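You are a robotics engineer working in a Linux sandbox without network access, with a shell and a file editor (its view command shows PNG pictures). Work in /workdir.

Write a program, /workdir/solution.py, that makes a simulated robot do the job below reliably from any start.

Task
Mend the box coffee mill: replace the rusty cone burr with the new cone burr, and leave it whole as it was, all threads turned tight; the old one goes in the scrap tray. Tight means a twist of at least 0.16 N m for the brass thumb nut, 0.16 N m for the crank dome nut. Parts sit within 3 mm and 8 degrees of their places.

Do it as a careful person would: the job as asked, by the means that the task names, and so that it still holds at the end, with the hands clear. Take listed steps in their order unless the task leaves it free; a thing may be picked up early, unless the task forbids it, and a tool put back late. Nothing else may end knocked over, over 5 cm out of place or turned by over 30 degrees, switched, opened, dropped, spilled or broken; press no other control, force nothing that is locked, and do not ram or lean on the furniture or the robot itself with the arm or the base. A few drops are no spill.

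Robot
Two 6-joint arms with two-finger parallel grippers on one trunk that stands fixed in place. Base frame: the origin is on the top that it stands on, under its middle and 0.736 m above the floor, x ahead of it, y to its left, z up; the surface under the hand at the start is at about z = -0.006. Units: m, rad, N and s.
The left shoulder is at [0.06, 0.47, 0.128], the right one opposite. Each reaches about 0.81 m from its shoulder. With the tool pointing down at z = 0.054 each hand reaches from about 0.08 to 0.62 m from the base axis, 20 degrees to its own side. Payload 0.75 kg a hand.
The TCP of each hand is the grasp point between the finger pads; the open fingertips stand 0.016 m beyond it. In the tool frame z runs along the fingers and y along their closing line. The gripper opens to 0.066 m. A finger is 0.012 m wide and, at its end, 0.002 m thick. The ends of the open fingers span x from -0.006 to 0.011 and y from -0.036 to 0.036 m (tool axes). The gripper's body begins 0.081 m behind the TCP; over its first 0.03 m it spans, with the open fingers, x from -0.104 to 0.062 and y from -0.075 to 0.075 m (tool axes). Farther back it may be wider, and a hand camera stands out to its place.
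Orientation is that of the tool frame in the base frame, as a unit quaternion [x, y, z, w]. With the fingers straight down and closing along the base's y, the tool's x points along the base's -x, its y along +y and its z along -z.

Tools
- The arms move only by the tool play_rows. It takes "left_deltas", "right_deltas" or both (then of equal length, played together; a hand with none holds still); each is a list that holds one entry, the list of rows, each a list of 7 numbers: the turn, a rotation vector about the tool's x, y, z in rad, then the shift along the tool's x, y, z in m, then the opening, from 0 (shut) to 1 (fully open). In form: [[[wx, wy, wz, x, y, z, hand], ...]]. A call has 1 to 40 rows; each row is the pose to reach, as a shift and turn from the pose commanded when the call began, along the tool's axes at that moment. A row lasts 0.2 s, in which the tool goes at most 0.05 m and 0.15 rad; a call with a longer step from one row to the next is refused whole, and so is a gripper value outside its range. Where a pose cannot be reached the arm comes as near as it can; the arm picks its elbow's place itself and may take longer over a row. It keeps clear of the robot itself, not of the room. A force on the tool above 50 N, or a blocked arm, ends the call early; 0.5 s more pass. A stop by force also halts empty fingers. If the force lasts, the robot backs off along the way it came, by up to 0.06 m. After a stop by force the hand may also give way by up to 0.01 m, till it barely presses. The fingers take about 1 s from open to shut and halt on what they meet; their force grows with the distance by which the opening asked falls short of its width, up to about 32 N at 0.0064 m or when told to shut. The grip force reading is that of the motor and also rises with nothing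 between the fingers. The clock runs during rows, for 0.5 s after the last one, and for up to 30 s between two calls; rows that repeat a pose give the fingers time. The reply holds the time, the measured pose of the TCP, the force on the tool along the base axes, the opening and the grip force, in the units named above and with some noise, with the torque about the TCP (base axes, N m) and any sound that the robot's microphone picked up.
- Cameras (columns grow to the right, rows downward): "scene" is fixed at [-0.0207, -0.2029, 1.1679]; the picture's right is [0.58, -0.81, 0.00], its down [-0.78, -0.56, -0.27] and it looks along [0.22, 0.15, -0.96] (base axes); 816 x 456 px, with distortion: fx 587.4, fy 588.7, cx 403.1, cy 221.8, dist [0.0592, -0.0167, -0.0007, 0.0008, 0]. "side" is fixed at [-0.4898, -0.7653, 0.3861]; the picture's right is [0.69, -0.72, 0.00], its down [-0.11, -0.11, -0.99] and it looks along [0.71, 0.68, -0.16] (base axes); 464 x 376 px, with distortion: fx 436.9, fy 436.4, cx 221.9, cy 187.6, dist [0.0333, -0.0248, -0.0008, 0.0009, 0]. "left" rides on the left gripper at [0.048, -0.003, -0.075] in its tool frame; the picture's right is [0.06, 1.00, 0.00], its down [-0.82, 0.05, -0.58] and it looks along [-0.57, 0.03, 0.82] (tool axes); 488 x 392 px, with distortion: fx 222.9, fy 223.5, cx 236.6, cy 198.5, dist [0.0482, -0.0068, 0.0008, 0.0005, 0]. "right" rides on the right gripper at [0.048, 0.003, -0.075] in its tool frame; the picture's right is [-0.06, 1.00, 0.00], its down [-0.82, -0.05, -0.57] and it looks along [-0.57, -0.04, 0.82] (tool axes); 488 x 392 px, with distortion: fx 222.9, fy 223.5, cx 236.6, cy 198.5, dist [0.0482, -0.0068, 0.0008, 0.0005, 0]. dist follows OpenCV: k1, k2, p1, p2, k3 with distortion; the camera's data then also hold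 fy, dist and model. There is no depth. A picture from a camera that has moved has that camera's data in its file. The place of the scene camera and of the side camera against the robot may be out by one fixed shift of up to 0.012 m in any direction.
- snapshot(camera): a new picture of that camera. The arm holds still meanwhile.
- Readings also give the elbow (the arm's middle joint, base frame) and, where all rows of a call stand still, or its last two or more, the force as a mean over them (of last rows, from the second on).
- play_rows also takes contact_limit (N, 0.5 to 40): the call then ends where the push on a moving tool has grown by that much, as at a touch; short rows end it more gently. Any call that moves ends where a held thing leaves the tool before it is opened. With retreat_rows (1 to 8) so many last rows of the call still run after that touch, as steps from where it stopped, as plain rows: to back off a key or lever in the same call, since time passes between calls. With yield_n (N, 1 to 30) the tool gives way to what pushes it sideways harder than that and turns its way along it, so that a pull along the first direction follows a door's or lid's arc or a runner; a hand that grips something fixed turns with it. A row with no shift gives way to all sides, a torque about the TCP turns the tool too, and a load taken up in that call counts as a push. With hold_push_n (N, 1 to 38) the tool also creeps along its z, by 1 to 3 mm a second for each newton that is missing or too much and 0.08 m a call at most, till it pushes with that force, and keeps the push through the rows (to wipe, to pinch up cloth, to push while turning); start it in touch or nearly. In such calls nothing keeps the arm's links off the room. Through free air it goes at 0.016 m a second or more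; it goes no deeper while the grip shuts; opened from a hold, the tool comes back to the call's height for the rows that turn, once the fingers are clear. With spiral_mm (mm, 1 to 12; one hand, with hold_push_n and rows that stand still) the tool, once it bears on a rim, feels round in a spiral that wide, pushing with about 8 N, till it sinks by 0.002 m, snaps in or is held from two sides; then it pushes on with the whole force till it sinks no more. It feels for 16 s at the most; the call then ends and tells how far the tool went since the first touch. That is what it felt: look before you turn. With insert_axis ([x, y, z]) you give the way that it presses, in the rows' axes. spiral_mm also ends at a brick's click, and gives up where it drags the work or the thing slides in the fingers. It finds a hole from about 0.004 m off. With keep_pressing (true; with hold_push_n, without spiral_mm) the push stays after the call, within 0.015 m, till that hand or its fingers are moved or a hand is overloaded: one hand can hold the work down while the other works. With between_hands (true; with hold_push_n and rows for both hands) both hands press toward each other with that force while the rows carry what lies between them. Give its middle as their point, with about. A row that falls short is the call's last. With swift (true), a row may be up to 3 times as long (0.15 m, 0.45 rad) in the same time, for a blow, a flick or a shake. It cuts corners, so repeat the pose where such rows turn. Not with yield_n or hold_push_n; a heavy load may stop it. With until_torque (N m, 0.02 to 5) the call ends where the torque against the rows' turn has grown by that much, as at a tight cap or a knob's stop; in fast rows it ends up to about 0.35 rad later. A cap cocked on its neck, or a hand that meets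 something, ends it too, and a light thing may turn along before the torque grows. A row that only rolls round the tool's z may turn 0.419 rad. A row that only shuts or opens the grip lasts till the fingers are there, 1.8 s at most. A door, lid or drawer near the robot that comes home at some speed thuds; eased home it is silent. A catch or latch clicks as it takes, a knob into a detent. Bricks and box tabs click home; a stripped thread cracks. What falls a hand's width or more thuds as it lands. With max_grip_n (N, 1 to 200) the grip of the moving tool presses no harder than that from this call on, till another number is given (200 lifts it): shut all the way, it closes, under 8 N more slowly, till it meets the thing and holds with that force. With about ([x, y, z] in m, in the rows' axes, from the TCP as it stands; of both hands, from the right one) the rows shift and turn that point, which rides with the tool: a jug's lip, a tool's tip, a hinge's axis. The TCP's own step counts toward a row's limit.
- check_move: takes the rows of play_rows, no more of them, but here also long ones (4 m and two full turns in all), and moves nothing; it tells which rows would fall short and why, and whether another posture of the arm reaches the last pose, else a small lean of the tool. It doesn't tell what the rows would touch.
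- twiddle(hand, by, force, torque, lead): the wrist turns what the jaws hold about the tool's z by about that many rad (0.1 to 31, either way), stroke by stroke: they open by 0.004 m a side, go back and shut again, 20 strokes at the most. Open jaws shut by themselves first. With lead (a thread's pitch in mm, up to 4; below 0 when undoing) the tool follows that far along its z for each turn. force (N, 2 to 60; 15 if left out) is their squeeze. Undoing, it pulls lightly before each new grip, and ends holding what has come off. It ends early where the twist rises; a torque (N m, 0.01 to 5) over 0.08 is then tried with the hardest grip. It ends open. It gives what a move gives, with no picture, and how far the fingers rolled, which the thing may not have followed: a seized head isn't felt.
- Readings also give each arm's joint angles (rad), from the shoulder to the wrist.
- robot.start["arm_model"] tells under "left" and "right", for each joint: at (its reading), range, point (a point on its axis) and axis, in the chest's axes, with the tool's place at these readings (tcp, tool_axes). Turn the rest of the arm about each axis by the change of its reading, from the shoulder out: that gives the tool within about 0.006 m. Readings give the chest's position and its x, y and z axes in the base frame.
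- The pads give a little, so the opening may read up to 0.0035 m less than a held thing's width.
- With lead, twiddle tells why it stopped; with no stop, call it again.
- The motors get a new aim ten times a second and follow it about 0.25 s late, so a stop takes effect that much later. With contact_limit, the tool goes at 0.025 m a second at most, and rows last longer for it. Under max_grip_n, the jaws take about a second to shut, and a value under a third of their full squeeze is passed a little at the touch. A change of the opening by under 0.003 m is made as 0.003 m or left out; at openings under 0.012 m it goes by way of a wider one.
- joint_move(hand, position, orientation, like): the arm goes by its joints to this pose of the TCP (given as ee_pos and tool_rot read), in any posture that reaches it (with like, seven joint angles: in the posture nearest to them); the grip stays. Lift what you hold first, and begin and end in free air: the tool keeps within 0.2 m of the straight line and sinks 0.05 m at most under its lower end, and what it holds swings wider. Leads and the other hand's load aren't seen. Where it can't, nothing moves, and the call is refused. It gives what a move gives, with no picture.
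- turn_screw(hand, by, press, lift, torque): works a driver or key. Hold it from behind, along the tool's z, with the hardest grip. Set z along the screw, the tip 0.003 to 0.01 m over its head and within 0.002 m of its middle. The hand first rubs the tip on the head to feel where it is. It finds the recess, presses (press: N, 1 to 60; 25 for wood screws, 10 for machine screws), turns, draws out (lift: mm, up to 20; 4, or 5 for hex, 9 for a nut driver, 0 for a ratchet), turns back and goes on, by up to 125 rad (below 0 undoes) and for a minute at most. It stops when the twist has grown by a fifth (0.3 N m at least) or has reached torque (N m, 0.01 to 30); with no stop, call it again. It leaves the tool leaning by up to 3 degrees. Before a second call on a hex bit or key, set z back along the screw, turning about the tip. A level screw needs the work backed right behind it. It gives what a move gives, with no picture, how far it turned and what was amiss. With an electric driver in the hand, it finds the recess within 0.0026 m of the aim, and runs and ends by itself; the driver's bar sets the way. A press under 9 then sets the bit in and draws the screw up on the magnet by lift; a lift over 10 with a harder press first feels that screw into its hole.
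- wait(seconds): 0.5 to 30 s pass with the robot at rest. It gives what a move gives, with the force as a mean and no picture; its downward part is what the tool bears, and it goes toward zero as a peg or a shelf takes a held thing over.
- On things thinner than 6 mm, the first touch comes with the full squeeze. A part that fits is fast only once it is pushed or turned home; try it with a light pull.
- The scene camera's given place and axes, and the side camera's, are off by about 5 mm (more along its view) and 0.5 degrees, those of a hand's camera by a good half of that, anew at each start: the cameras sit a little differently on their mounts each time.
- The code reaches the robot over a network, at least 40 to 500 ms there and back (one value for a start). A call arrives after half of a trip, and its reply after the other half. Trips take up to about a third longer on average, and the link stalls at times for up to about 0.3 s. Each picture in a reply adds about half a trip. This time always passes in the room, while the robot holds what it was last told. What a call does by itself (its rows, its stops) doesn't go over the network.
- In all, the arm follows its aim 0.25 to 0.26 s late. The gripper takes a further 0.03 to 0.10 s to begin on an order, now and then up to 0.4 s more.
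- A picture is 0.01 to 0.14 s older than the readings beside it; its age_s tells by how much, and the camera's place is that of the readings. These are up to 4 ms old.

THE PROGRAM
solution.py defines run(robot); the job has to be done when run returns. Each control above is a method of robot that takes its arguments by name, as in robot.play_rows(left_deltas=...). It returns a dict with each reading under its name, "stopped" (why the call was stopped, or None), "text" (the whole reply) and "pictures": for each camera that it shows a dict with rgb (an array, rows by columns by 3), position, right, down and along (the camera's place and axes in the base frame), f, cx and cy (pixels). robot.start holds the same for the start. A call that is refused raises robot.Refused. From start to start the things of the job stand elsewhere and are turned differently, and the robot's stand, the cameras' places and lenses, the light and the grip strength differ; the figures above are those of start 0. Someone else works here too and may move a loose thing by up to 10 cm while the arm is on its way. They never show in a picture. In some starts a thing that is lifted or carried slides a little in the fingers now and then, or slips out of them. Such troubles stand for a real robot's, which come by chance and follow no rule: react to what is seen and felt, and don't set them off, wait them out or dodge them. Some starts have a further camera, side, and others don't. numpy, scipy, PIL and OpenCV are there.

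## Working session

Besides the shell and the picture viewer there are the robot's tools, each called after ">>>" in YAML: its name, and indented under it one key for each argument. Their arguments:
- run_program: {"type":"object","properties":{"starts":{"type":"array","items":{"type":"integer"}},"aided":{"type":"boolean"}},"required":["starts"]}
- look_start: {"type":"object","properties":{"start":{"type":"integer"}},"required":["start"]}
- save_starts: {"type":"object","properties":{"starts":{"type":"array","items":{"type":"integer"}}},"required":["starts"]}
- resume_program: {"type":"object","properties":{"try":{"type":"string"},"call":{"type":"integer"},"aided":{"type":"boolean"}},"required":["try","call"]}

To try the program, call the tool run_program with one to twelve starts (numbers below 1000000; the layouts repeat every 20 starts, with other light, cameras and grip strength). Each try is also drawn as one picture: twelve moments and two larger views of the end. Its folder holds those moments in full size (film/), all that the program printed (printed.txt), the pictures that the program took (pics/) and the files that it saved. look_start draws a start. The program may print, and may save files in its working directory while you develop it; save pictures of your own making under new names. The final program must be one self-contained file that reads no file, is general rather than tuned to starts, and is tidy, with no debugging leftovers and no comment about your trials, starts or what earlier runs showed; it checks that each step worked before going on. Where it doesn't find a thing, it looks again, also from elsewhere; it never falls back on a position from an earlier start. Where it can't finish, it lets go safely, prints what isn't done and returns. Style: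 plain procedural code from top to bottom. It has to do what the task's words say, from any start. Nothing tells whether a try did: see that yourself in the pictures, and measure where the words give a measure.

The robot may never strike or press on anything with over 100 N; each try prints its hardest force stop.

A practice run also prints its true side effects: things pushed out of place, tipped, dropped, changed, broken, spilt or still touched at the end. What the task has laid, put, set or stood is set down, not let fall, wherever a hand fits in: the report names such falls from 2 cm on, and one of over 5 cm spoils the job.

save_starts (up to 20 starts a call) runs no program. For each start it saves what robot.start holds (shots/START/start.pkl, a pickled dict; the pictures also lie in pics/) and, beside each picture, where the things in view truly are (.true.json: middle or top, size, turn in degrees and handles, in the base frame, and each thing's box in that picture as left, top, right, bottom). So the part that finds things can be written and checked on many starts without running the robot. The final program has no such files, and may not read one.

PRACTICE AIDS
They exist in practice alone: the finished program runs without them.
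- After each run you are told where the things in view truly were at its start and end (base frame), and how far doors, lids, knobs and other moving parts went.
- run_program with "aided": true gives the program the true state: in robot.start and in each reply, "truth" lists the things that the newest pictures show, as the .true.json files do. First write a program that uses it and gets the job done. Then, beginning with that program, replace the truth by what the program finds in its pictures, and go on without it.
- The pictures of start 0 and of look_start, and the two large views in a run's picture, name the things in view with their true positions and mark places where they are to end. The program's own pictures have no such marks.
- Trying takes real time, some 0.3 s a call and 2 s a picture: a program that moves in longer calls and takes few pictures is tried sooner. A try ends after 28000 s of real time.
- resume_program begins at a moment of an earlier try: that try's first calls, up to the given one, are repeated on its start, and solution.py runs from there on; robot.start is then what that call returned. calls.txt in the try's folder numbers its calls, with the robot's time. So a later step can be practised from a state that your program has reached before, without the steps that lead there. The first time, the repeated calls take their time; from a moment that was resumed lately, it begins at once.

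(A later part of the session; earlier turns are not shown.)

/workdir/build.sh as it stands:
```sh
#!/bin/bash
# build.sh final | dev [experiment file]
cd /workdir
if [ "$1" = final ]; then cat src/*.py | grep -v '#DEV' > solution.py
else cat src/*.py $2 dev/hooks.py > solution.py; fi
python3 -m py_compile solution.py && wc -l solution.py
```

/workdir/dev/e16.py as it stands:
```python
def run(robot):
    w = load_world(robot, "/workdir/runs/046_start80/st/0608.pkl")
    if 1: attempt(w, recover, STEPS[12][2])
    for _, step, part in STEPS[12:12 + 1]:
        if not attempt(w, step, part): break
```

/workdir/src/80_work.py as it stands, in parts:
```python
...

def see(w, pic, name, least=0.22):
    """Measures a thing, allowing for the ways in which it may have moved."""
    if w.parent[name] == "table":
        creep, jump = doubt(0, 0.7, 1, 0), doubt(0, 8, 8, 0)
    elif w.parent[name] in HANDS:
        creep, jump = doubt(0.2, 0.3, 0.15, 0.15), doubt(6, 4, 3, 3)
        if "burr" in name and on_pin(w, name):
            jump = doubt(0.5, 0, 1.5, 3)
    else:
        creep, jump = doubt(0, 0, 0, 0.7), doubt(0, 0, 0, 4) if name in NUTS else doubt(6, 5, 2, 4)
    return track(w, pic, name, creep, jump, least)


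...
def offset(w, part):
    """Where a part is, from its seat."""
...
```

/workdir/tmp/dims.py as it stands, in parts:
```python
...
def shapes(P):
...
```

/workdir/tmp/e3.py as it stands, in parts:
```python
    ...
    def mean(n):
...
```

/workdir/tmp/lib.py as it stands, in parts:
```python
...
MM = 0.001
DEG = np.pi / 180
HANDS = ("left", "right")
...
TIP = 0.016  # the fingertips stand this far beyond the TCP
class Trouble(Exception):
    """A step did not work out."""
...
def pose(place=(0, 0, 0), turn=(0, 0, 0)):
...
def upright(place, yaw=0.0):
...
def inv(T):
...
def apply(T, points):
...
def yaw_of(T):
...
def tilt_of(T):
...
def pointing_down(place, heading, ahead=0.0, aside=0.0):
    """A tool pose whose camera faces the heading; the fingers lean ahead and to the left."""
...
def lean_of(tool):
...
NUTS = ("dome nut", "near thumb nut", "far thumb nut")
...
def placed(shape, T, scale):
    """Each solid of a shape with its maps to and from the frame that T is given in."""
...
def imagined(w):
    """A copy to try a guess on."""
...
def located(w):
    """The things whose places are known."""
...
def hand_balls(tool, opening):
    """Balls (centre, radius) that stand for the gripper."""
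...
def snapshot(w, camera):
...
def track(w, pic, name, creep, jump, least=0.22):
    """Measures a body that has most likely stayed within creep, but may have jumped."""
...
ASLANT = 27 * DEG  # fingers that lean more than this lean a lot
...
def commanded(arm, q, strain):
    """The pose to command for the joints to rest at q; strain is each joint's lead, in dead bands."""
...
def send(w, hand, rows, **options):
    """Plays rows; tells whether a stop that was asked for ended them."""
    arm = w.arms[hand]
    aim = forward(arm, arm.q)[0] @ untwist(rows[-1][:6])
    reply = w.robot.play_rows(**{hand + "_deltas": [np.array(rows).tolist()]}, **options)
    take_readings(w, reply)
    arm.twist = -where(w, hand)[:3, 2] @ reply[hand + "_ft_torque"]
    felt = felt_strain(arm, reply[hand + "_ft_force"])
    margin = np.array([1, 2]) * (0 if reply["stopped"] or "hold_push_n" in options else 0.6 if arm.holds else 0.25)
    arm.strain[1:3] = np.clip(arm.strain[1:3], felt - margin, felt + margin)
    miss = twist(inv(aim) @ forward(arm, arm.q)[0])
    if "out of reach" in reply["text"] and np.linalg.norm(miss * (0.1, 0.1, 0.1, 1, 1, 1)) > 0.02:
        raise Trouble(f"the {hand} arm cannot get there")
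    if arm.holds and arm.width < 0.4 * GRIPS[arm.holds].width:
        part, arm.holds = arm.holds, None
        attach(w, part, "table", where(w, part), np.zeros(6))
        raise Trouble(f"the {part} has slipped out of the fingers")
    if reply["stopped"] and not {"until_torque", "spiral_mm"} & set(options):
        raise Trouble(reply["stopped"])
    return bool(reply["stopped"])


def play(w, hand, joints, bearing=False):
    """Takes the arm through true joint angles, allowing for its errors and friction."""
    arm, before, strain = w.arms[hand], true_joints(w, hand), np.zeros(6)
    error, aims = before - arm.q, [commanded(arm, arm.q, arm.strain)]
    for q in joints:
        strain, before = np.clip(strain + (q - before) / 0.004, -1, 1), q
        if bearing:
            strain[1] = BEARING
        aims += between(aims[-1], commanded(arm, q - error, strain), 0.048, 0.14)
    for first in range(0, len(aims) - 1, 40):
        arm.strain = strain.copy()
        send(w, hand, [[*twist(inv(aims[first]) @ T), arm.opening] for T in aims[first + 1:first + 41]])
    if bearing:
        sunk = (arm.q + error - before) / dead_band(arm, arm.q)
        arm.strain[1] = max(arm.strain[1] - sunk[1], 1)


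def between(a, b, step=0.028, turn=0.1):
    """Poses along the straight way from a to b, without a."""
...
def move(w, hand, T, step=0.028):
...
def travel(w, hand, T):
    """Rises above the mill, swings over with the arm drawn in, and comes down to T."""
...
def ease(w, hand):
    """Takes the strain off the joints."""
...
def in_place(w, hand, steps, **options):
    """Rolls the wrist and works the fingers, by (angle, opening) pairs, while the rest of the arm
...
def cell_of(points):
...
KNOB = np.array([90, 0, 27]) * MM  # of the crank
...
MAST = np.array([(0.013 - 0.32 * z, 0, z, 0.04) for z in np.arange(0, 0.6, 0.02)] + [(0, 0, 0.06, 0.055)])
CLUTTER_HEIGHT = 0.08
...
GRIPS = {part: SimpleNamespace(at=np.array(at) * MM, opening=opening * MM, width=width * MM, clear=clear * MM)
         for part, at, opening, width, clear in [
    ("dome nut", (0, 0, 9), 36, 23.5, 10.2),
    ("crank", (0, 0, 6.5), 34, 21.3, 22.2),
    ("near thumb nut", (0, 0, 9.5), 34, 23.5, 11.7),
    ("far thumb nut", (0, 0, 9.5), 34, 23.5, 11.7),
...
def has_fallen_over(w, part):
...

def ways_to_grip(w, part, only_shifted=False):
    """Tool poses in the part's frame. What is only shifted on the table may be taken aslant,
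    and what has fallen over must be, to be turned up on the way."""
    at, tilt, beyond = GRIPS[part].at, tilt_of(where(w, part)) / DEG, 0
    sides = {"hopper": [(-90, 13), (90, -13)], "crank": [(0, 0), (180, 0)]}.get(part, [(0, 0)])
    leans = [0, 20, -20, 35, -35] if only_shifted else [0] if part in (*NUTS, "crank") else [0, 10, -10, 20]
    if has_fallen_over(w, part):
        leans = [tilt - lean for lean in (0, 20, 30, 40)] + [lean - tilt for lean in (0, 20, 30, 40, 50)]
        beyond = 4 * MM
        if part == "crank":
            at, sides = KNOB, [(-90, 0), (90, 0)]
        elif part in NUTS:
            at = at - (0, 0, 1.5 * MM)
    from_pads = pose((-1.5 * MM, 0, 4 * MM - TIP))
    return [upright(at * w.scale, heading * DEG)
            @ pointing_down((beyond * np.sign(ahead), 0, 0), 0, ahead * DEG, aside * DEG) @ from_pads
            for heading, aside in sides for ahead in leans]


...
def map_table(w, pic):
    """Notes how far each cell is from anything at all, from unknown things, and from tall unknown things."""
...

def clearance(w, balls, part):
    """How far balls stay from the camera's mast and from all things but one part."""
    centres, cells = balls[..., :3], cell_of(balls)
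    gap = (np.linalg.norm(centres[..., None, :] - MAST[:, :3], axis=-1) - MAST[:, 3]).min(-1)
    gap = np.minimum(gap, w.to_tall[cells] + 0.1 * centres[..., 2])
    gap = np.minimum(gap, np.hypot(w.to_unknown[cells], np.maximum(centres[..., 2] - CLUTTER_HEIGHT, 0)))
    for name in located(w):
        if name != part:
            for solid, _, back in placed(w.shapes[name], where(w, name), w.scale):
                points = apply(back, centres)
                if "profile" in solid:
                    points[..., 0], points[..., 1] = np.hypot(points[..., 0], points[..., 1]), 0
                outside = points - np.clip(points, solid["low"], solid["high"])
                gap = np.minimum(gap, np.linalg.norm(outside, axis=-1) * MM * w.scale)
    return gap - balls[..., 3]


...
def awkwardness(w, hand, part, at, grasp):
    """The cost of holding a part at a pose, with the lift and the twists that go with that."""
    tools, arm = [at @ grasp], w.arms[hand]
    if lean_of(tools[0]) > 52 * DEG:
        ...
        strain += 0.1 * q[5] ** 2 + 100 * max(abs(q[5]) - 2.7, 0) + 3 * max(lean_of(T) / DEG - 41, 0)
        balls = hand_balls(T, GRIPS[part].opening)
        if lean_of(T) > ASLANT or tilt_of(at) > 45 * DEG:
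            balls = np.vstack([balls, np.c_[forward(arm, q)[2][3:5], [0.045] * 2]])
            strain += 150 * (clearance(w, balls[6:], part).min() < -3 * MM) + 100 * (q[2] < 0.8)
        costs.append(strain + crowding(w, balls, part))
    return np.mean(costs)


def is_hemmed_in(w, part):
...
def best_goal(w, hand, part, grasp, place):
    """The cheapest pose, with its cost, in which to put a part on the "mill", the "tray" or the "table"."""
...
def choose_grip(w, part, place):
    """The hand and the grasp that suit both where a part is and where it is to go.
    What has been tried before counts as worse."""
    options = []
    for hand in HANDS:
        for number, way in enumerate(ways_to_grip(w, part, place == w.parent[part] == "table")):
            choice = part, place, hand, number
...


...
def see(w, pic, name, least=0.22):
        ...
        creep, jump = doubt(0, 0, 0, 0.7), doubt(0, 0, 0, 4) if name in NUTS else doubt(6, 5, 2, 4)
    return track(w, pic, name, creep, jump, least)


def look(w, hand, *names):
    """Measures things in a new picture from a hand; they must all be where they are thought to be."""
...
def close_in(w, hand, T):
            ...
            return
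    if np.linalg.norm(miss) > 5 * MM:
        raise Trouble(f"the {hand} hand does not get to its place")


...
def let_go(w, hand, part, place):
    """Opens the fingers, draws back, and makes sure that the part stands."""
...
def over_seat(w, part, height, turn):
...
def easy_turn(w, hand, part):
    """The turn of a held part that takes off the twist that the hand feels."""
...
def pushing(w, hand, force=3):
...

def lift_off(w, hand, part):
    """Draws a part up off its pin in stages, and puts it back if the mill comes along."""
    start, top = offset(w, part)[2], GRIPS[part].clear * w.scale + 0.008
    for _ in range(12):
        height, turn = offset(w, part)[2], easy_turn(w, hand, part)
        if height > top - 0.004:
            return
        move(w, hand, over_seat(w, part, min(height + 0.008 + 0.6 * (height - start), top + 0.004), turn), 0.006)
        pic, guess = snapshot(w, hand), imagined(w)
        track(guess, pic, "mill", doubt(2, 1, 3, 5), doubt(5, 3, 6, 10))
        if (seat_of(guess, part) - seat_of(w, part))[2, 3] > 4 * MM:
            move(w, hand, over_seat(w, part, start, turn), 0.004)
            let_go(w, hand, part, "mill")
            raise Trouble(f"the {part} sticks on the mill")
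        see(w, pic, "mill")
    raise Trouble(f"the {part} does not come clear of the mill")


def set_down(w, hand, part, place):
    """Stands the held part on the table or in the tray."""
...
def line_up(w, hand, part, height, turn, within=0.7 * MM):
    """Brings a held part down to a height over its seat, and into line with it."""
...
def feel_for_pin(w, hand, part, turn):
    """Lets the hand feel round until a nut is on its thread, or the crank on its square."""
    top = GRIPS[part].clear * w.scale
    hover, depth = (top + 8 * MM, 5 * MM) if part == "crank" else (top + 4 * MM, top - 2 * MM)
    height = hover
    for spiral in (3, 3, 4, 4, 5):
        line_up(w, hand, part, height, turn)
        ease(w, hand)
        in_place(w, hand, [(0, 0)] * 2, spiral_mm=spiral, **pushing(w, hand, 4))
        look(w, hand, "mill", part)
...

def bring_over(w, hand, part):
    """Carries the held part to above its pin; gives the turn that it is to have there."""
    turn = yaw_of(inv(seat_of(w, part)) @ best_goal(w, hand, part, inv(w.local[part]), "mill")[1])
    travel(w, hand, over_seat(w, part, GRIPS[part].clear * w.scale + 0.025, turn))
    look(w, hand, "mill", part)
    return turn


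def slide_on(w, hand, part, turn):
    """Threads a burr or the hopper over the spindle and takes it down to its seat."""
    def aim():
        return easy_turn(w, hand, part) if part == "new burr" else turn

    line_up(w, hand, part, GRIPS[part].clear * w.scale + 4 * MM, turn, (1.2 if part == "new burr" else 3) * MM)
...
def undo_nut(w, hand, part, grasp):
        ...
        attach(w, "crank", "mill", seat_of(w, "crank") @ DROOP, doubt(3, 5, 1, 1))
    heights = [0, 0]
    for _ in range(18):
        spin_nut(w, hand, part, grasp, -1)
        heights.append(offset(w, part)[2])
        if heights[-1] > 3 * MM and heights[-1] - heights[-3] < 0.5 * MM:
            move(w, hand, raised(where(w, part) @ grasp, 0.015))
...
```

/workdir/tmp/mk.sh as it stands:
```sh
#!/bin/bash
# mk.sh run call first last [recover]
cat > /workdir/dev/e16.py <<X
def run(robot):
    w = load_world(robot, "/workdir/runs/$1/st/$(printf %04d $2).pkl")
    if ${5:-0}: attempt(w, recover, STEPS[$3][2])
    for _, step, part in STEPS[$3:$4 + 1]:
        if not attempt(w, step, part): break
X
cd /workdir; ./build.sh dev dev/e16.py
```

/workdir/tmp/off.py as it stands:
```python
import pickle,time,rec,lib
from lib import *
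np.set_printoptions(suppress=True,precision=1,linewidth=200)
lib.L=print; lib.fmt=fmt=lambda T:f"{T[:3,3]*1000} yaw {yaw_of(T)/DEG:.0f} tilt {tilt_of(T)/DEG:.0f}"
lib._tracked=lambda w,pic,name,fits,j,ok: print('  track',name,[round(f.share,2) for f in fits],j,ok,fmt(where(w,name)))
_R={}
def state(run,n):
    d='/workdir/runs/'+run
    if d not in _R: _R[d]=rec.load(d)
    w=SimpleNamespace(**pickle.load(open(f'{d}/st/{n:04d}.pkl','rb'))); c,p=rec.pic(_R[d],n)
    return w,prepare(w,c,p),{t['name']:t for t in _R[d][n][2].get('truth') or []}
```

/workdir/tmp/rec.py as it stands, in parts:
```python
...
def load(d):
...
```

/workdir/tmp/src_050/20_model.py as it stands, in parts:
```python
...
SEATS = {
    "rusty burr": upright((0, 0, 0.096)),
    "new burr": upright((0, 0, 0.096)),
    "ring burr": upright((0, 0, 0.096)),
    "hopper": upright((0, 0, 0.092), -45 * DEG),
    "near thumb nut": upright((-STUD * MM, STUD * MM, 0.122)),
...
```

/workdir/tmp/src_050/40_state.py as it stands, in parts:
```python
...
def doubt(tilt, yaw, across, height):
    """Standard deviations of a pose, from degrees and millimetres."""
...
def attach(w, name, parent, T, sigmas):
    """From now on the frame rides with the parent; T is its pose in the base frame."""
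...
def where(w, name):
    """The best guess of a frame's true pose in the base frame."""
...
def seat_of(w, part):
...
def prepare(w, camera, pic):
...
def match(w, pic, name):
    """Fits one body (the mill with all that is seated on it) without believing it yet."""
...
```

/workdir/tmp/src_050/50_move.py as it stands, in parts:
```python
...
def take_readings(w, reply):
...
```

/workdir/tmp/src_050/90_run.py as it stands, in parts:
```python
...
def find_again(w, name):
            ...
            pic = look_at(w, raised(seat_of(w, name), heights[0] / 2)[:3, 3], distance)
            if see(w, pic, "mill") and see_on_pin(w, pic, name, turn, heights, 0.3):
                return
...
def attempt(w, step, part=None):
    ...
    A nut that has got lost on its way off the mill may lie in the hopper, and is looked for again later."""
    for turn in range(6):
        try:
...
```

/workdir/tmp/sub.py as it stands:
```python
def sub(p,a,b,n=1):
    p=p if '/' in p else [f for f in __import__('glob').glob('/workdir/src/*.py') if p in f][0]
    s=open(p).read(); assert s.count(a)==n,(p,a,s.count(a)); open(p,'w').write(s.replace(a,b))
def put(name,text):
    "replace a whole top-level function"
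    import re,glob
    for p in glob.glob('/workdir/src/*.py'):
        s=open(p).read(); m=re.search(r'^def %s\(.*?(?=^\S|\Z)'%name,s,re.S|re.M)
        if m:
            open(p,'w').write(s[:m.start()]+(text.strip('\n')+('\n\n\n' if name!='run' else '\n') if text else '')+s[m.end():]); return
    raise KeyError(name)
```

```bash
cd /workdir/tmp && export OMP_NUM_THREADS=1 && cat > e6.py <<'X'
from off import *
import glob,re,off,sys
lib._tracked=lambda *a:None
A=[]
for d in sorted(glob.glob(f'/workdir/runs/{sys.argv[1]}_*')):
    run=d.split('/')[-1]; L=open(d+'/log.txt').read().splitlines(); cur=None; ends=[]
    for l in L:
        m=re.match(r'\[(\d+) \d+s\] >> feel_for_pin (\w+) (crank|dome nut)',l)
        if m: cur=(int(m[1]),m[2],m[3])
        if cur and 'spiral_mm' in l: ends.append((*cur,int(l.split()[0][1:])+1,'stopped' in l)); cur=None
    for a,hand,part,b,st in ends:
        res=[]
        for seat in (0,1,2,3):
            w,pic,_=state(run,a); R=off._R[d]; w.shapes=dict(w.shapes)
            if seat==1: w.seated|={'hopper'}; w.local['hopper']=SEATS['hopper']
            if seat==2: w.seated|={'hopper'}
            offs=[]
            for n in range(a,b+1):
                if R[n][0]=='snapshot':
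                    pic=prepare(w,*rec.pic(R,n)); see(w,pic,'mill'); see(w,pic,part); offs.append(offset(w,part)@where(w,hand)[:3,:3]*1000)
                    if seat==3 and n==a:
                        attach(w,'hopper','mill',seat_of(w,'hopper'),doubt(0.2,0.5,1,1)); see(w,pic,'hopper'); w.seated.add('hopper')
                else: take_readings(w,R[n][2])
            res.append([offs[-2],offs[-1]])
        A.append((run,part,st,np.array(res)))
    off._R.clear()
pickle.dump(A,open(f'e6_{sys.argv[1]}.pkl','wb'))
X
python3 e6.py 046 & python3 e6.py 050; wait; python3 -c "
import pickle,numpy as np
np.set_printoptions(precision=1,suppress=True,linewidth=200)
A=pickle.load(open('e6_046.pkl','rb'))+pickle.load(open('e6_050.pkl','rb'))
for p in('crank','dome nut'):
    X=np.array([a[3] for a in A if a[1]==p and not a[2]]); print(p,len(X))
    for v in range(4): print(v,'post median xy',np.median(X[:,v,1,:2],0),'r pct',np.percentile(np.hypot(*X[:,v,1,:2].T),[25,50,75,90,100]),'h',np.percentile(-X[:,v,1,2],[0,25,50,75,100]),'pre diff',np.mean(X[:,v,0]-X[:,0,0],0),np.std(X[:,v,0]-X[:,0,0],0))
"
```

```text
crank 15
0 post median xy [0.1 0.2] r pct [0.6 1.2 1.8 4.9 9. ] h [-1.6 -0.6  0.3  1.   2. ] pre diff [0. 0. 0.] [0. 0. 0.]
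1 post median xy [0.5 0.6] r pct [0.9 1.2 1.8 2.  2.2] h [-1.5 -0.7 -0.   1.1  2. ] pre diff [-0.1 -0.1  0. ] [0.7 0.5 0.3]
2 post median xy [0.9 0.5] r pct [1.1 1.4 1.7 2.1 2.4] h [-1.4 -0.6  0.2  1.2  2.2] pre diff [-0.  -0.1 -0.1] [0.7 0.6 0.1]
3 post median xy [0.7 0.1] r pct [0.8 1.3 1.5 1.8 2.4] h [-1.4 -0.6  0.1  1.1  2. ] pre diff [ 0.1 -0.  -0. ] [0.5 0.1 0.1]
dome nut 20
0 post median xy [-0.5  0.1] r pct [0.4 0.7 1.4 2.  7.4] h [4.9 6.1 6.5 7.3 7.9] pre diff [0. 0. 0.] [0. 0. 0.]
1 post median xy [-0.3  0.3] r pct [0.4 0.6 1.2 1.6 2.5] h [4.9 6.1 6.6 7.3 7.8] pre diff [ 0.1  0.2 -0. ] [0.3 0.3 0.1]
2 post median xy [-0.4  0.3] r pct [0.5 0.8 1.  2.4 3.7] h [3.2 6.1 6.7 7.4 7.9] pre diff [ 0.1  0.2 -0.1] [0.5 0.3 0.1]
3 post median xy [-0.6  0.2] r pct [0.4 0.6 1.1 1.5 2.9] h [4.9 6.1 6.5 7.3 7.9] pre diff [-0.  0. -0.] [0.3 0.1 0. ]
```

```bash
cd /workdir && cat > tmp/ed.py <<'X'
from sub import *
put('ways_to_grip','''
def ways_to_grip(w, part, anyhow=False):
    """Tool poses in the part's frame. What has fallen over is taken aslant, to be turned up on the way.
    To get a part out of a tight corner, it may be taken anyhow."""
    at, tilt, beyond, skews = GRIPS[part].at, round(tilt_of(where(w, part)) / DEG), 0, [0]
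    sides = {"hopper": [(-90, 13), (90, -13)], "crank": [(0, 0), (180, 0)]}.get(part, [(0, 0)])
    leans = [0] if part in (*NUTS, "crank") else [0, 10, -10, 20]
    if has_fallen_over(w, part):
        leans = [tilt - lean for lean in (0, 20, 30, 40)] + [lean - tilt for lean in (0, 20, 30, 40, 50)]
        beyond = 4 * MM
        if part == "crank":
            at, sides = KNOB, [(-90, 0), (90, 0)]
        elif part in NUTS:
            at = at - (0, 0, 1.5 * MM)
    if anyhow:
        leans = [plumb + lean for plumb in {tilt, -tilt} for lean in (0, 18, -18, 33, -33)]
        skews = [0] if part == "hopper" else [0, 15, -15, 30, -30]
    from_pads = pose((-1.5 * MM, 0, 4 * MM - TIP))
    return [upright(at * w.scale, heading * DEG)
            @ pointing_down((beyond * np.sign(ahead), 0, 0), 0, ahead * DEG, aside * DEG)
            @ upright((0, 0, 0), skew * DEG) @ from_pads
            for heading, aside in sides for ahead in leans for skew in skews]
''')
put('clearance','''
def gap_to_things(w, balls, part):
    """How far balls stay from all known things but one part."""
    gap = np.ones(balls.shape[:-1])
    for name in located(w):
        if name != part:
            for solid, _, back in placed(w.shapes[name], where(w, name), w.scale):
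                points = apply(back, balls[..., :3])
                if "profile" in solid:
                    points[..., 0], points[..., 1] = np.hypot(points[..., 0], points[..., 1]), 0
                outside = points - np.clip(points, solid["low"], solid["high"])
                gap = np.minimum(gap, np.linalg.norm(outside, axis=-1) * MM * w.scale)
    return gap - balls[..., 3]


def clearance(w, balls, part):
    """The same, but also from the camera's mast and from unknown things."""
    centres, cells = balls[..., :3], cell_of(balls)
    gap = (np.linalg.norm(centres[..., None, :] - MAST[:, :3], axis=-1) - MAST[:, 3]).min(-1)
    gap = np.minimum(gap, w.to_tall[cells] + 0.1 * centres[..., 2])
    gap = np.minimum(gap, np.hypot(w.to_unknown[cells], np.maximum(centres[..., 2] - CLUTTER_HEIGHT, 0)))
    return np.minimum(gap - balls[..., 3], gap_to_things(w, balls, part))
''')
sub('70_','''        balls = hand_balls(T, GRIPS[part].opening)
        if lean_of(T) > ASLANT or''','''        balls = hand_balls(T, GRIPS[part].opening)
        if at[2, 3] < 0.05:
            gaps = np.minimum(gap_to_things(w, balls, part), balls[:, 2] - where(w, "table")[2, 3])
            strain += 30 * np.maximum(5 - gaps / MM, 0).max()
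        if lean_of(T) > ASLANT or''')
sub('70_','''    options = []
    for hand in HANDS:
        for number, way in enumerate(ways_to_grip(w, part, place == w.parent[part] == "table")):''','''    ways, options = ways_to_grip(w, part, place == w.parent[part] == "table" and is_hemmed_in(w, part)), []
    for hand in HANDS:
        for number, way in enumerate(ways):''')
sub('70_','("crank", (0, 0, 6.5), 34,','("crank", (0, 0, 6.5), 44,')
put('lift_off','''
def lift_off(w, hand, part):
    """Draws a part up off its pin in stages, and puts it back if it sticks or the mill comes along."""
    seat, start, top = seat_of(w, part), offset(w, part)[2], GRIPS[part].clear * w.scale + 0.008
    for _ in range(6 if part in NUTS else 11):
        height, turn = offset(w, part)[2], easy_turn(w, hand, part)
        if height > top - 0.004:
            return
        move(w, hand, over_seat(w, part, min(height + 0.008 + 0.6 * (height - start), top + 0.004), turn), 0.006)
        pic, guess = snapshot(w, hand), imagined(w)
        track(guess, pic, "mill", doubt(2, 1, 3, 5), doubt(5, 3, 6, 10))
        moved = seat_of(guess, part)
        if (moved - seat_of(w, part))[2, 3] > 4 * MM or np.hypot(*(moved - seat)[:2, 3]) > 9 * MM:
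            break
        see(w, pic, "mill")
    move(w, hand, over_seat(w, part, start, turn), 0.004)
    let_go(w, hand, part, "mill")
    raise Trouble(f"the {part} sticks on the mill")
''')
sub('80_','''    heights = [0, 0]
    for _ in range(18):''','''    heights = [0, 0, 0]
    for _ in range(20):''')
sub('80_','heights[-1] - heights[-3] < 0.5 * MM','heights[-1] - heights[-4] < 0.7 * MM')
sub('80_','''    for spiral in (3, 3, 4, 4, 5):
        line_up(w, hand, part, height, turn)
        ease(w, hand)
        in_place(w, hand, [(0, 0)] * 2, spiral_mm=spiral, **pushing(w, hand, 4))''','''    for spiral in [{}] * (part == "crank") + [dict(spiral_mm=width) for width in (3, 3, 4, 4, 5)]:
        line_up(w, hand, part, height, turn)
        ease(w, hand)
        in_place(w, hand, [(0, 0)] * (2 if spiral else 18), **spiral, **pushing(w, hand, 4))''')
sub('80_','''"""Lets the hand feel round until a nut is on its thread, or the crank on its square."""''','''"""Lets the hand feel round until a nut is on its thread, or the crank on its square.
    The crank often goes on with a straight push, so that comes first."""''')
put('bring_over','''
def bring_over(w, hand, part):
    """Carries the held part to above its pin; gives the turn that it is to have there.
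    From the top of the spindle little of the mill shows but the hopper, so that counts as seated again."""
    turn = yaw_of(inv(seat_of(w, part)) @ best_goal(w, hand, part, inv(w.local[part]), "mill")[1])
    travel(w, hand, over_seat(w, part, GRIPS[part].clear * w.scale + 0.025, turn))
    pic = look(w, hand, "mill", part)
    if part in ("crank", "dome nut"):
        attach(w, "hopper", "mill", seat_of(w, "hopper"), doubt(0.2, 0.5, 1, 1))
        see(w, pic, "hopper")
        w.seated.add("hopper")
    return turn
''')
sub('80_','''    return track(w, pic, name, creep, jump, least)
''','''    return track(w, pic, name, creep, jump, least * (0.75 if name == "crank" else 1))
''')
sub('50_','''    arm.twist = -where(w, hand)[:3, 2] @ reply[hand + "_ft_torque"]
''','''    arm.twist, arm.push = -where(w, hand)[:3, 2] @ reply[hand + "_ft_torque"], reply[hand + "_ft_force"][2]
''')
sub('80_','''        else:
            return
    if np.linalg.norm(miss) > 5 * MM:''','''        else:
            return
        if w.arms[hand].push > 22:
            raise Trouble(f"the {hand} hand has come down on something")
    if np.linalg.norm(miss) > 5 * MM:''')
sub('50_','''        aims += between(aims[-1], commanded(arm, q - error, strain), 0.048, 0.14)''','''        read = np.r_[(q - error)[:5], np.clip((q - error)[5], *0.98 * arm.range[5])]
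        aims += between(aims[-1], commanded(arm, read, strain), 0.048, 0.14)''')
X
cd tmp && python3 ed.py; cat ../src/*.py > lib.py; export OMP_NUM_THREADS=1
grep -h 'see . crank NO' ../runs/0[345]*/log.txt | awk '{print $7}' | sort | tr '\n' ' '; echo
cat > e5.py <<'X'
from off import *
for run,n,part in [('050_start112',232,'near thumb nut'),('050_start112',265,'near thumb nut'),('046_start80',629,'far thumb nut')]:
    w,pic,_=state(run,n); map_table(w,pic); w.tried=[]
    print(w.arms['left'].range[5])
    t=time.time(); h,g=choose_grip(w,part,'table'); T=where(w,part)@g; b=hand_balls(T,0.034)
    print(f'{time.time()-t:.0f}s',T[:3,2],T[:3,1],gap_to_things(w,b,part)*1000,clearance(w,b,part)*1000)
X
python3 e5.py; grep 'plan crank' ../runs/050_start117/log.txt | cut -c1-100
```

```text
0.00 0.02 0.02 0.03 0.03 0.05 0.08 0.08 0.13 0.21 0.22 0.26 
[-3.1  3.1]
plan near thumb nut table left cost 169.3 other 371.9 heading 82 lean 90 (array([0.8, 0.3, 2. , 0.6, 1.1, 2. ]), np.float64(0.0))
43s [-0.5 -0.2 -0.9] [-0.9  0.1  0.4] [ 5.7 20.4  6.3 13.8 22.9  8.4 60.3 42.2 39.4 17.5 71.6] [  5.7  20.4   6.3  -1.2  22.9 -20.   30.4  -2.5  39.4  17.5  32.4]
[-3.1  3.1]
plan near thumb nut table left cost 134.7 other 500.2 heading -68 lean 108 (array([ 1.1,  0.1,  2.3,  0.5,  0.5, -0.5]), np.float64(0.0))
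42s [-0.  -0.4 -0.9] [ 0.9  0.4 -0.2] [29.6 17.3 17.  25.5  9.5 20.  40.9 24.3 16.4 35.9 66.4] [29.6 17.3 17.  25.5  9.5  8.   5.5  6.5 16.4  2.3 43.2]
[-3.1  3.1]
plan far thumb nut table left cost 19.3 other 40.6 heading 101 lean 33 (array([0.8, 0.7, 1.4, 0.7, 0.8, 2.3]), np.float64(0.0))
14s [-0.1 -0.5 -0.8] [-0.9 -0.2  0.3] [ 83.1 118.9  79.7 122.4  64.7 127.2  45.3 133.8  69.2 112.4  97.1] [ 9.  17.   2.8  4.8 -0.4  2.  16.8 16.6 24.  12.2 50.2]
[103 297s] plan crank table left cost 10.8 other 11.3 heading -165 lean 0 (array([ 1.2,  0.3,  1.3, 
[767 1452s] plan crank mill left cost 8.2 other inf heading -30 lean 0 (array([ 0.3,  0.1,  2.2, -0.
[811 1547s] plan crank mill left cost 12.5 other 33.9 heading -30 lean 0 (array([0.8, 0.1, 2.2, 0. ,
[854 1675s] plan crank table right cost 35.1 other 36.7 heading 149 lean 0 (array([ 1.6,  1. ,  0.6,
[882 1742s] plan crank table right cost 38.3 other 38.7 heading 148 lean 20 (array([ 1.5,  0.9,  1. 
[901 1775s] plan crank mill right cost 11.0 other 20.1 heading 90 lean 0 (array([ 1.4,  0.2,  2. , -
```

```bash
cd /workdir && tmp/mk.sh 050_start112 223 3 4 1
```

```text
2016 solution.py
```

>>> resume_program:
  try: "050_start112"
  call: 223

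```text
start 112: the program ran to its end; ended at 1493 s after 290 calls; force stops 0; side effects: none; picture: runs/051_start112/film.png
truly, at the start (base frame, m): new cone burr middle [0.074, -0.067, 0.015], turned 143.0 degrees; ring burr middle [0.191, 0.015, 0.11], turned -88.0 degrees; bean hopper middle [0.191, 0.015, 0.129], turned -43.0 degrees; mill crank middle [0.143, 0.014, 0.192], turned -178.0 degrees; brass thumb nut middle [0.134, 0.069, 0.133], turned -88.0 degrees; brass thumb nut middle [0.247, -0.038, 0.133], turned -88.0 degrees; crank dome nut middle [0.191, 0.015, 0.194], turned -88.0 degrees; rusty cone burr middle [0.191, 0.015, 0.115], turned -88.0 degrees; scrap top [0.218, 0.223, 0.003], turned -73.0 degrees; scrap tray middle [0.218, 0.223, 0.013], turned -73.0 degrees; box coffee mill middle [0.191, 0.015, 0.097], turned -88.0 degrees; coffee mill leaflet middle [0.444, -0.235, 0.138], turned -95.0 degrees; box mill drawer middle [0.176, 0.015, 0.029], slid to 0.0 (shut 0.0, open 0.078); burr card middle [0.188, -0.265, 0.001], turned -88.0 degrees
truly, at the end (base frame, m): new cone burr middle [0.074, -0.067, 0.015], turned 143.0 degrees; ring burr middle [0.19, 0.014, 0.11], turned -88.0 degrees; bean hopper middle [0.19, 0.014, 0.129], turned -43.0 degrees; mill crank middle [0.348, 0.455, 0.019], turned 150.0 degrees; brass thumb nut middle [0.368, 0.209, 0.006], turned 144.0 degrees; brass thumb nut middle [0.081, -0.157, 0.006], turned 83.0 degrees; crank dome nut middle [0.39, 0.303, 0.009], turned -44.0 degrees; rusty cone burr middle [0.19, 0.014, 0.115], turned -88.0 degrees; scrap top [0.216, 0.226, 0.003], turned -72.0 degrees; burr card middle [0.188, -0.265, 0.001], turned -88.0 degrees; box mill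 drawer middle [0.175, 0.013, 0.029], slid to 0.0 (shut 0.0, open 0.078); box coffee mill middle [0.19, 0.014, 0.097], turned -88.0 degrees; water flask middle [-0.053, 0.149, 0.04], turned -97.0 degrees; coffee mill leaflet middle [0.444, -0.235, 0.138], turned -95.0 degrees; scrap tray middle [0.216, 0.226, 0.013], turned -72.0 degrees
truly, parts that move: box mill drawer slides from 0 (shut) to 78 (open) mm: 0 at the start, 0 to 0 on the way, 0 at the end
Trouble: the left hand does not get to its place
Trouble: the near thumb nut is not where it was expected
Trouble: the near thumb nut is not where it was expected
```

```bash
cd /workdir; tmp/sum.sh 051; grep '>> \(take_hold\|set_down\|find \)\|plan\|TROUBLE\|lies' runs/051_start112/log.txt | cut -c1-120 | head -60
```

```text
== 051_start112 [290 1493s] real 1006.6592 0 oor; plans l229/72 l154/90 l136/90 l32/50 l36/50 r16 
[40 the left hand does not get to its place [put_aside, pick_up, reach_for, close_in]
[88 the near thumb nut is not where it was expected [put_aside, set_down, let_go, look]
[157 the near thumb nut is not where it was expected [put_aside, pick_up, reach_for, look]

[4 603s] >> find near thumb nut
[12 637s] lies [220.8 163.1  12.2] yaw 45.7 lean [ 41. -40.] 1.24 view -160 30 []
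[15 652s] lies [221.3 161.8  12.5] yaw 45.5 lean [ 40.9 -40.1] 1.55 view -20 30 []
[18 663s] lies [220.1 163.9  12.6] yaw 46.3 lean [ 41.4 -39.6] 1.76 view -100 30 []
[20 672s] plan near thumb nut table left cost 229.2 other 383.6 heading 101 lean 72 (array([0.8, 0.4, 1.9, 0.5, 1.3, 2.3
[40 728s] TROUBLE the left hand does not get to its place ['attempt', 'put_aside', 'pick_up', 'reach_for', 'close_in']
[44 744s] >> find near thumb nut
[49 769s] lies [207.1 149.2  12.8] yaw 43.7 lean [ 39.6 -41.4] 1.08 view -140 30 []
[52 783s] lies [207.1 146.6  12.4] yaw 45.2 lean [ 40.7 -40.4] 1.49 view -20 30 []
[55 797s] lies [208.1 148.7  12.8] yaw 44.6 lean [ 40.2 -40.8] 2.29 view -160 30 []
[62 826s] lies [206.3 148.1  12.9] yaw 47.5 lean [ 42.2 -38.7] 1.34 view -120 30 []
[64 833s] lies [206.8 149.7  12.9] yaw 42.7 lean [ 38.9 -42.1] 1.59 view -100 30 []
[67 845s] lies [207.6 146.3  12.4] yaw 44.7 lean [ 40.3 -40.7] 1.71 view -20 30 []
[69 852s] plan near thumb nut table left cost 154.5 other 255.8 heading 105 lean 90 (array([1. , 0.2, 2.1, 0.4, 0.8, 2.6
[76 896s] >> take_hold left near thumb nut
[79 898s] >> set_down left near thumb nut table
[88 915s] TROUBLE the near thumb nut is not where it was expected ['attempt', 'put_aside', 'set_down', 'let_go', 'look']
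[92 928s] >> find near thumb nut
[96 944s] lies [382.6 149.3  12.6] yaw -8.6 lean [ -8.5 -56.7] 1.09 view -120 30 []
[99 957s] lies [380.9 147.1  12.8] yaw -5.2 lean [ -5.2 -57.1] 1.64 view -0 30 []
[106 987s] lies [382.2 147.9  12.2] yaw -7.2 lean [ -7.2 -56.8] 1.02 view -60 30 []
[108 994s] lies [381.9 147.3  12.2] yaw -7.3 lean [ -7.3 -56.8] 1.43 view -40 30 []
[111 1010s] lies [382.7 145.5  13.1] yaw -6.8 lean [ -6.8 -56.9] 1.59 view 60 30 []
[114 1027s] lies [381.7 148.6  12.4] yaw -7.4 lean [ -7.3 -56.8] 1.77 view -100 30 []
[116 1036s] plan near thumb nut table left cost 136.0 other 146.8 heading 83 lean 90 (array([0.8, 0.5, 1.6, 0. , 1.1, 2.
[127 1059s] >> take_hold left near thumb nut
[129 1060s] >> set_down left near thumb nut table
[139 1084s] >> find near thumb nut
[143 1096s] lies [438.  365.8  12. ] yaw 177.7 lean [ 2.3 57.2] 1.33 view -60 30 []
[146 1108s] lies [439.3 363.5  11.8] yaw 177.5 lean [ 2.5 57.2] 1.99 view 20 30 []
[148 1114s] plan near thumb nut table left cost 32.7 other inf heading 88 lean 50 (array([-0.1,  0.4,  1.9,  0.8,  1.1, 
[157 1134s] TROUBLE the near thumb nut is not where it was expected ['attempt', 'put_aside', 'pick_up', 'reach_for', 'lo
[161 1148s] >> find near thumb nut
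[166 1171s] lies [438.2 365.6  11.7] yaw 176.2 lean [ 3.8 57.2] 1.15 view -80 30 []
[169 1186s] lies [440.6 364.1  11.9] yaw 179.9 lean [ 0.1 57.3] 1.13 view 80 30 []
[172 1199s] lies [437.3 365.9  12. ] yaw 177.9 lean [ 2.1 57.3] 1.54 view -40 30 []
[174 1206s] lies [437.7 366.1  11.9] yaw 177.9 lean [ 2.1 57.3] 2.31 view -60 30 []
[176 1214s] plan near thumb nut table left cost 36.0 other inf heading -91 lean 50 (array([-0.1,  0.4,  2. ,  0.8,  1.1,
[189 1239s] >> take_hold left near thumb nut
[191 1240s] >> set_down left near thumb nut table
[200 1256s] >> find near thumb nut
[204 1273s] lies [367.5 211.1  -0.8] yaw 0.0 lean [0. 0.] 1.61 view -0 30 []
[206 1280s] lies [368.3 211.4  -0.8] yaw 0.0 lean [0. 0.] 2.53 view 60 30 []
[208 1289s] plan far thumb nut table right cost 16.9 other 17.3 heading 138 lean 0 (array([ 1.2,  0.4,  1.3, -0. ,  1.5,
[274 1470s] >> take_hold right far thumb nut
[281 1477s] >> set_down right far thumb nut table
```

```bash
cd /workdir && cat > tmp/sh.sh <<'X'
#!/bin/bash
awk -v a=$2 -v b=$3 '{n=substr($1,2)+0} n>=a&&n<=b' /workdir/runs/$1/log.txt | sed "s/play_rows//; s/{'spiral_mm.*]} p/SPIRAL p/; s/{'hold.*]} p/PUSH p/; s/ lean \[0. 0.\] s.*//; s/q6.*!/!/; s/ q6.*//; s/ [0-9]*s\]/]/; s/  */ /g" | cut -c1-140
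X
chmod +x tmp/sh.sh; tmp/sh.sh 051_start112 21 33; tmp/sh.sh 051_start112 149 157; ls runs/051_start112/ov | sed -n '8,14p;40,52p' | tr '\n' ' '
```

```text
[21] . l 37 [ -24.5 32.4 -97.5 -22.5 -278.6 242.3] p [278.9 166.9 82.1] F [1.6, -1.1, 3.1] Tz -0.09 w 0.0338
[22] see l near thumb nut OK 0.51 chi 0.3 [221.3 162.5 13. ] yaw 45.8 lean [ 41.1 -39.9] 
[23] . l 2 [-0.2 -0.2 0.4 1.7 5.5 45.2] p [251.1 156. 47.4] F [1.1, -1.3, 3.3] Tz -0.15 w 0.0338
[24] see l near thumb nut OK 0.40 chi 0.4 [221.2 162.1 12.9] yaw 45.7 lean [ 41. -40.] 
[25] . l 1 [ 0.2 0.1 0. -2.9 -1.1 19.5] p [240.2 156.5 31.3] F [1.3, -0.5, 2.7] Tz -0.12 w 0.0338
[26] . l 3 [-0.2 -0. 0.1 -0.5 -0.4 16. ] p [235. 155.8 21.4] F [5.9, 1.1, 17.9] Tz -0.16 w 0.0323
[27] . l 1 [ 2.2 2. 2.5 11.8 4.5 -15.2] p [233.2 148.8 22.5] F [-0.5, 0.9, -3.5] Tz -0.08 w 0.0338
[28] . l 1 [ -2.5 -1.6 -2.8 -12. -2.9 9.5] p [233.8 151.8 21.9] F [1.6, -1.1, 1.9] Tz 0.01 w 0.0338
[29] . l 1 [-0.1 -1.2 -0.5 -2.2 -1.8 3. ] p [233.3 152.5 21.7] F [-1.3, 0.9, 8.8] Tz 0.02 w 0.0333
[30] . l 1 [ 0.4 0.1 0.5 1.8 0.3 -4. ] p [233.4 153.9 21.9] F [-3.4, 1.2, 2.8] Tz 0.1 w 0.0334
[31] . l 1 [ 0.7 0.7 0.2 -0.7 0.7 2.4] p [233.5 153.9 21.6] F [6.1, -3.3, 9.2] Tz -0.17 w 0.0326
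[32] . l 1 [ 0.2 0.7 0.9 5.4 0.2 -6.3] p [234. 152.9 22.3] F [-4.3, 4.4, 1.1] Tz 0.03 w 0.0338
[33] see l near thumb nut OK 0.40 chi 3.1 [223. 164.4 12.5] yaw 46.2 lean [ 41.4 -39.7] 
[149] . l 28 [ 28.6 32.2 -85.3 -194. -6.6 256.3] p [442.2 431.1 77.7] F [1.0, -0.2, 3.7] Tz -0.19 w 0.0339
[150] see l near thumb nut OK 0.41 chi 1.0 [438.7 364.5 11. ] yaw 178.1 lean [ 1.9 57.3] 
[151] . l 2 [-0.1 0.4 0.4 2.1 0.1 47.7] p [441.7 401.2 39.3] F [1.1, 0.8, 3.0] Tz -0.13 w 0.0339
[152] see l near thumb nut OK 0.31 chi 0.3 [438.7 364.3 11. ] yaw 177.8 lean [ 2.2 57.3] 
[153] . l 1 [-0.3 -0.1 0.2 1.3 0.2 18.5] p [439.8 388.6 25.2] F [0.7, 0.7, 3.6] Tz -0.23 w 0.0339
[154] . l 3 [ 0.3 0.1 -0. 0.9 -1.2 15. ] p [442.4 378.2 12.9] F [2.5, 0.6, 1.7] Tz -0.19 w 0.0339
[155] . l 1 [-0.2 -0.2 0.1 1.9 -0.2 -4.8] p [438.7 378.2 12.7] F [-2.5, -1.7, -2.6] Tz 0.19 w 0.0339
[156] . l 1 [ 0.8 -0.1 0.3 -0.8 -2.2 0.8] p [440.3 379. 12. ] F [0.6, 0.4, -1.9] Tz -0.17 w 0.0339
[157] see l near thumb nut NO 0.22 chi 1.7 [438.7 364.3 11. ] yaw 177.8 lean [ 2.2 57.3] 
[157] TROUBLE the near thumb nut is not where it was expected ['attempt', 'put_aside', 'pick_up', 'reach_for', 'look']
[157] >> recover near thumb nut
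[157] >> clear_hands
0018_l.jpg 0020_s.jpg 0022_l.jpg 0024_l.jpg 0033_l.jpg 0042_s.jpg 0044_l.jpg 0111_r.jpg 0114_l.jpg 0116_s.jpg 0118_l.jpg 0120_l.jpg 0126_l.jpg 0129_l.jpg 0132_l.jpg 0139_l.jpg 0141_l.jpg 0143_l.jpg 0146_l.jpg 0148_s.jpg 
```

```bash
cd /workdir && grep -h -B1 'TROUBLE.*is not where' runs/0[345]*/log.txt | grep ' NO ' | sed 's/.*see . \(.*\) NO *\(0...\).*/\2 \1/' | sort | awk '{printf "%s:%s ",$1,substr($2,1,3)}'; echo; grep -h 'see . .* OK  0.2[2-5]' runs/0[45]*/log.txt | sed 's/.*see . \(.*\) OK.*/\1/' | sort | uniq -c
```

```text
0.00:cra 0.00:far 0.00:far 0.00:hop 0.00:nea 0.00:nea 0.00:nea 0.00:nea 0.00:nea 0.01:far 0.01:far 0.01:far 0.01:hop 0.01:hop 0.01:nea 0.01:nea 0.01:rin 0.02:far 0.02:hop 0.03:hop 0.04:new 0.04:new 0.04:rin 0.05:cra 0.06:mil 0.08:cra 0.17:far 0.18:far 0.18:hop 0.21:cra 0.21:nea 0.22:cra 0.22:nea 
      1 crank
      1 near thumb nut
```

```bash
cd /workdir && cat > tmp/ed.py <<'X'
from sub import *
sub('80_',''', least * (0.75 if name == "crank" else 1))''',''', least)''')
sub('80_','def see(w, pic, name, least=0.22)','def see(w, pic, name, least=0.18)')
sub('90_','heights, 0.3)','heights, 0.25)')
sub('90_','for turn in range(6):','for turn in range(9):')
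X
cd tmp && python3 ed.py; cd ..; awk 'length>120{print FILENAME": "FNR}' <(cat src/*.py | grep -v '#DEV'); ./build.sh dev; rm -rf tmp/src_052; cp -r src tmp/src_052
```

```text
2011 solution.py
```

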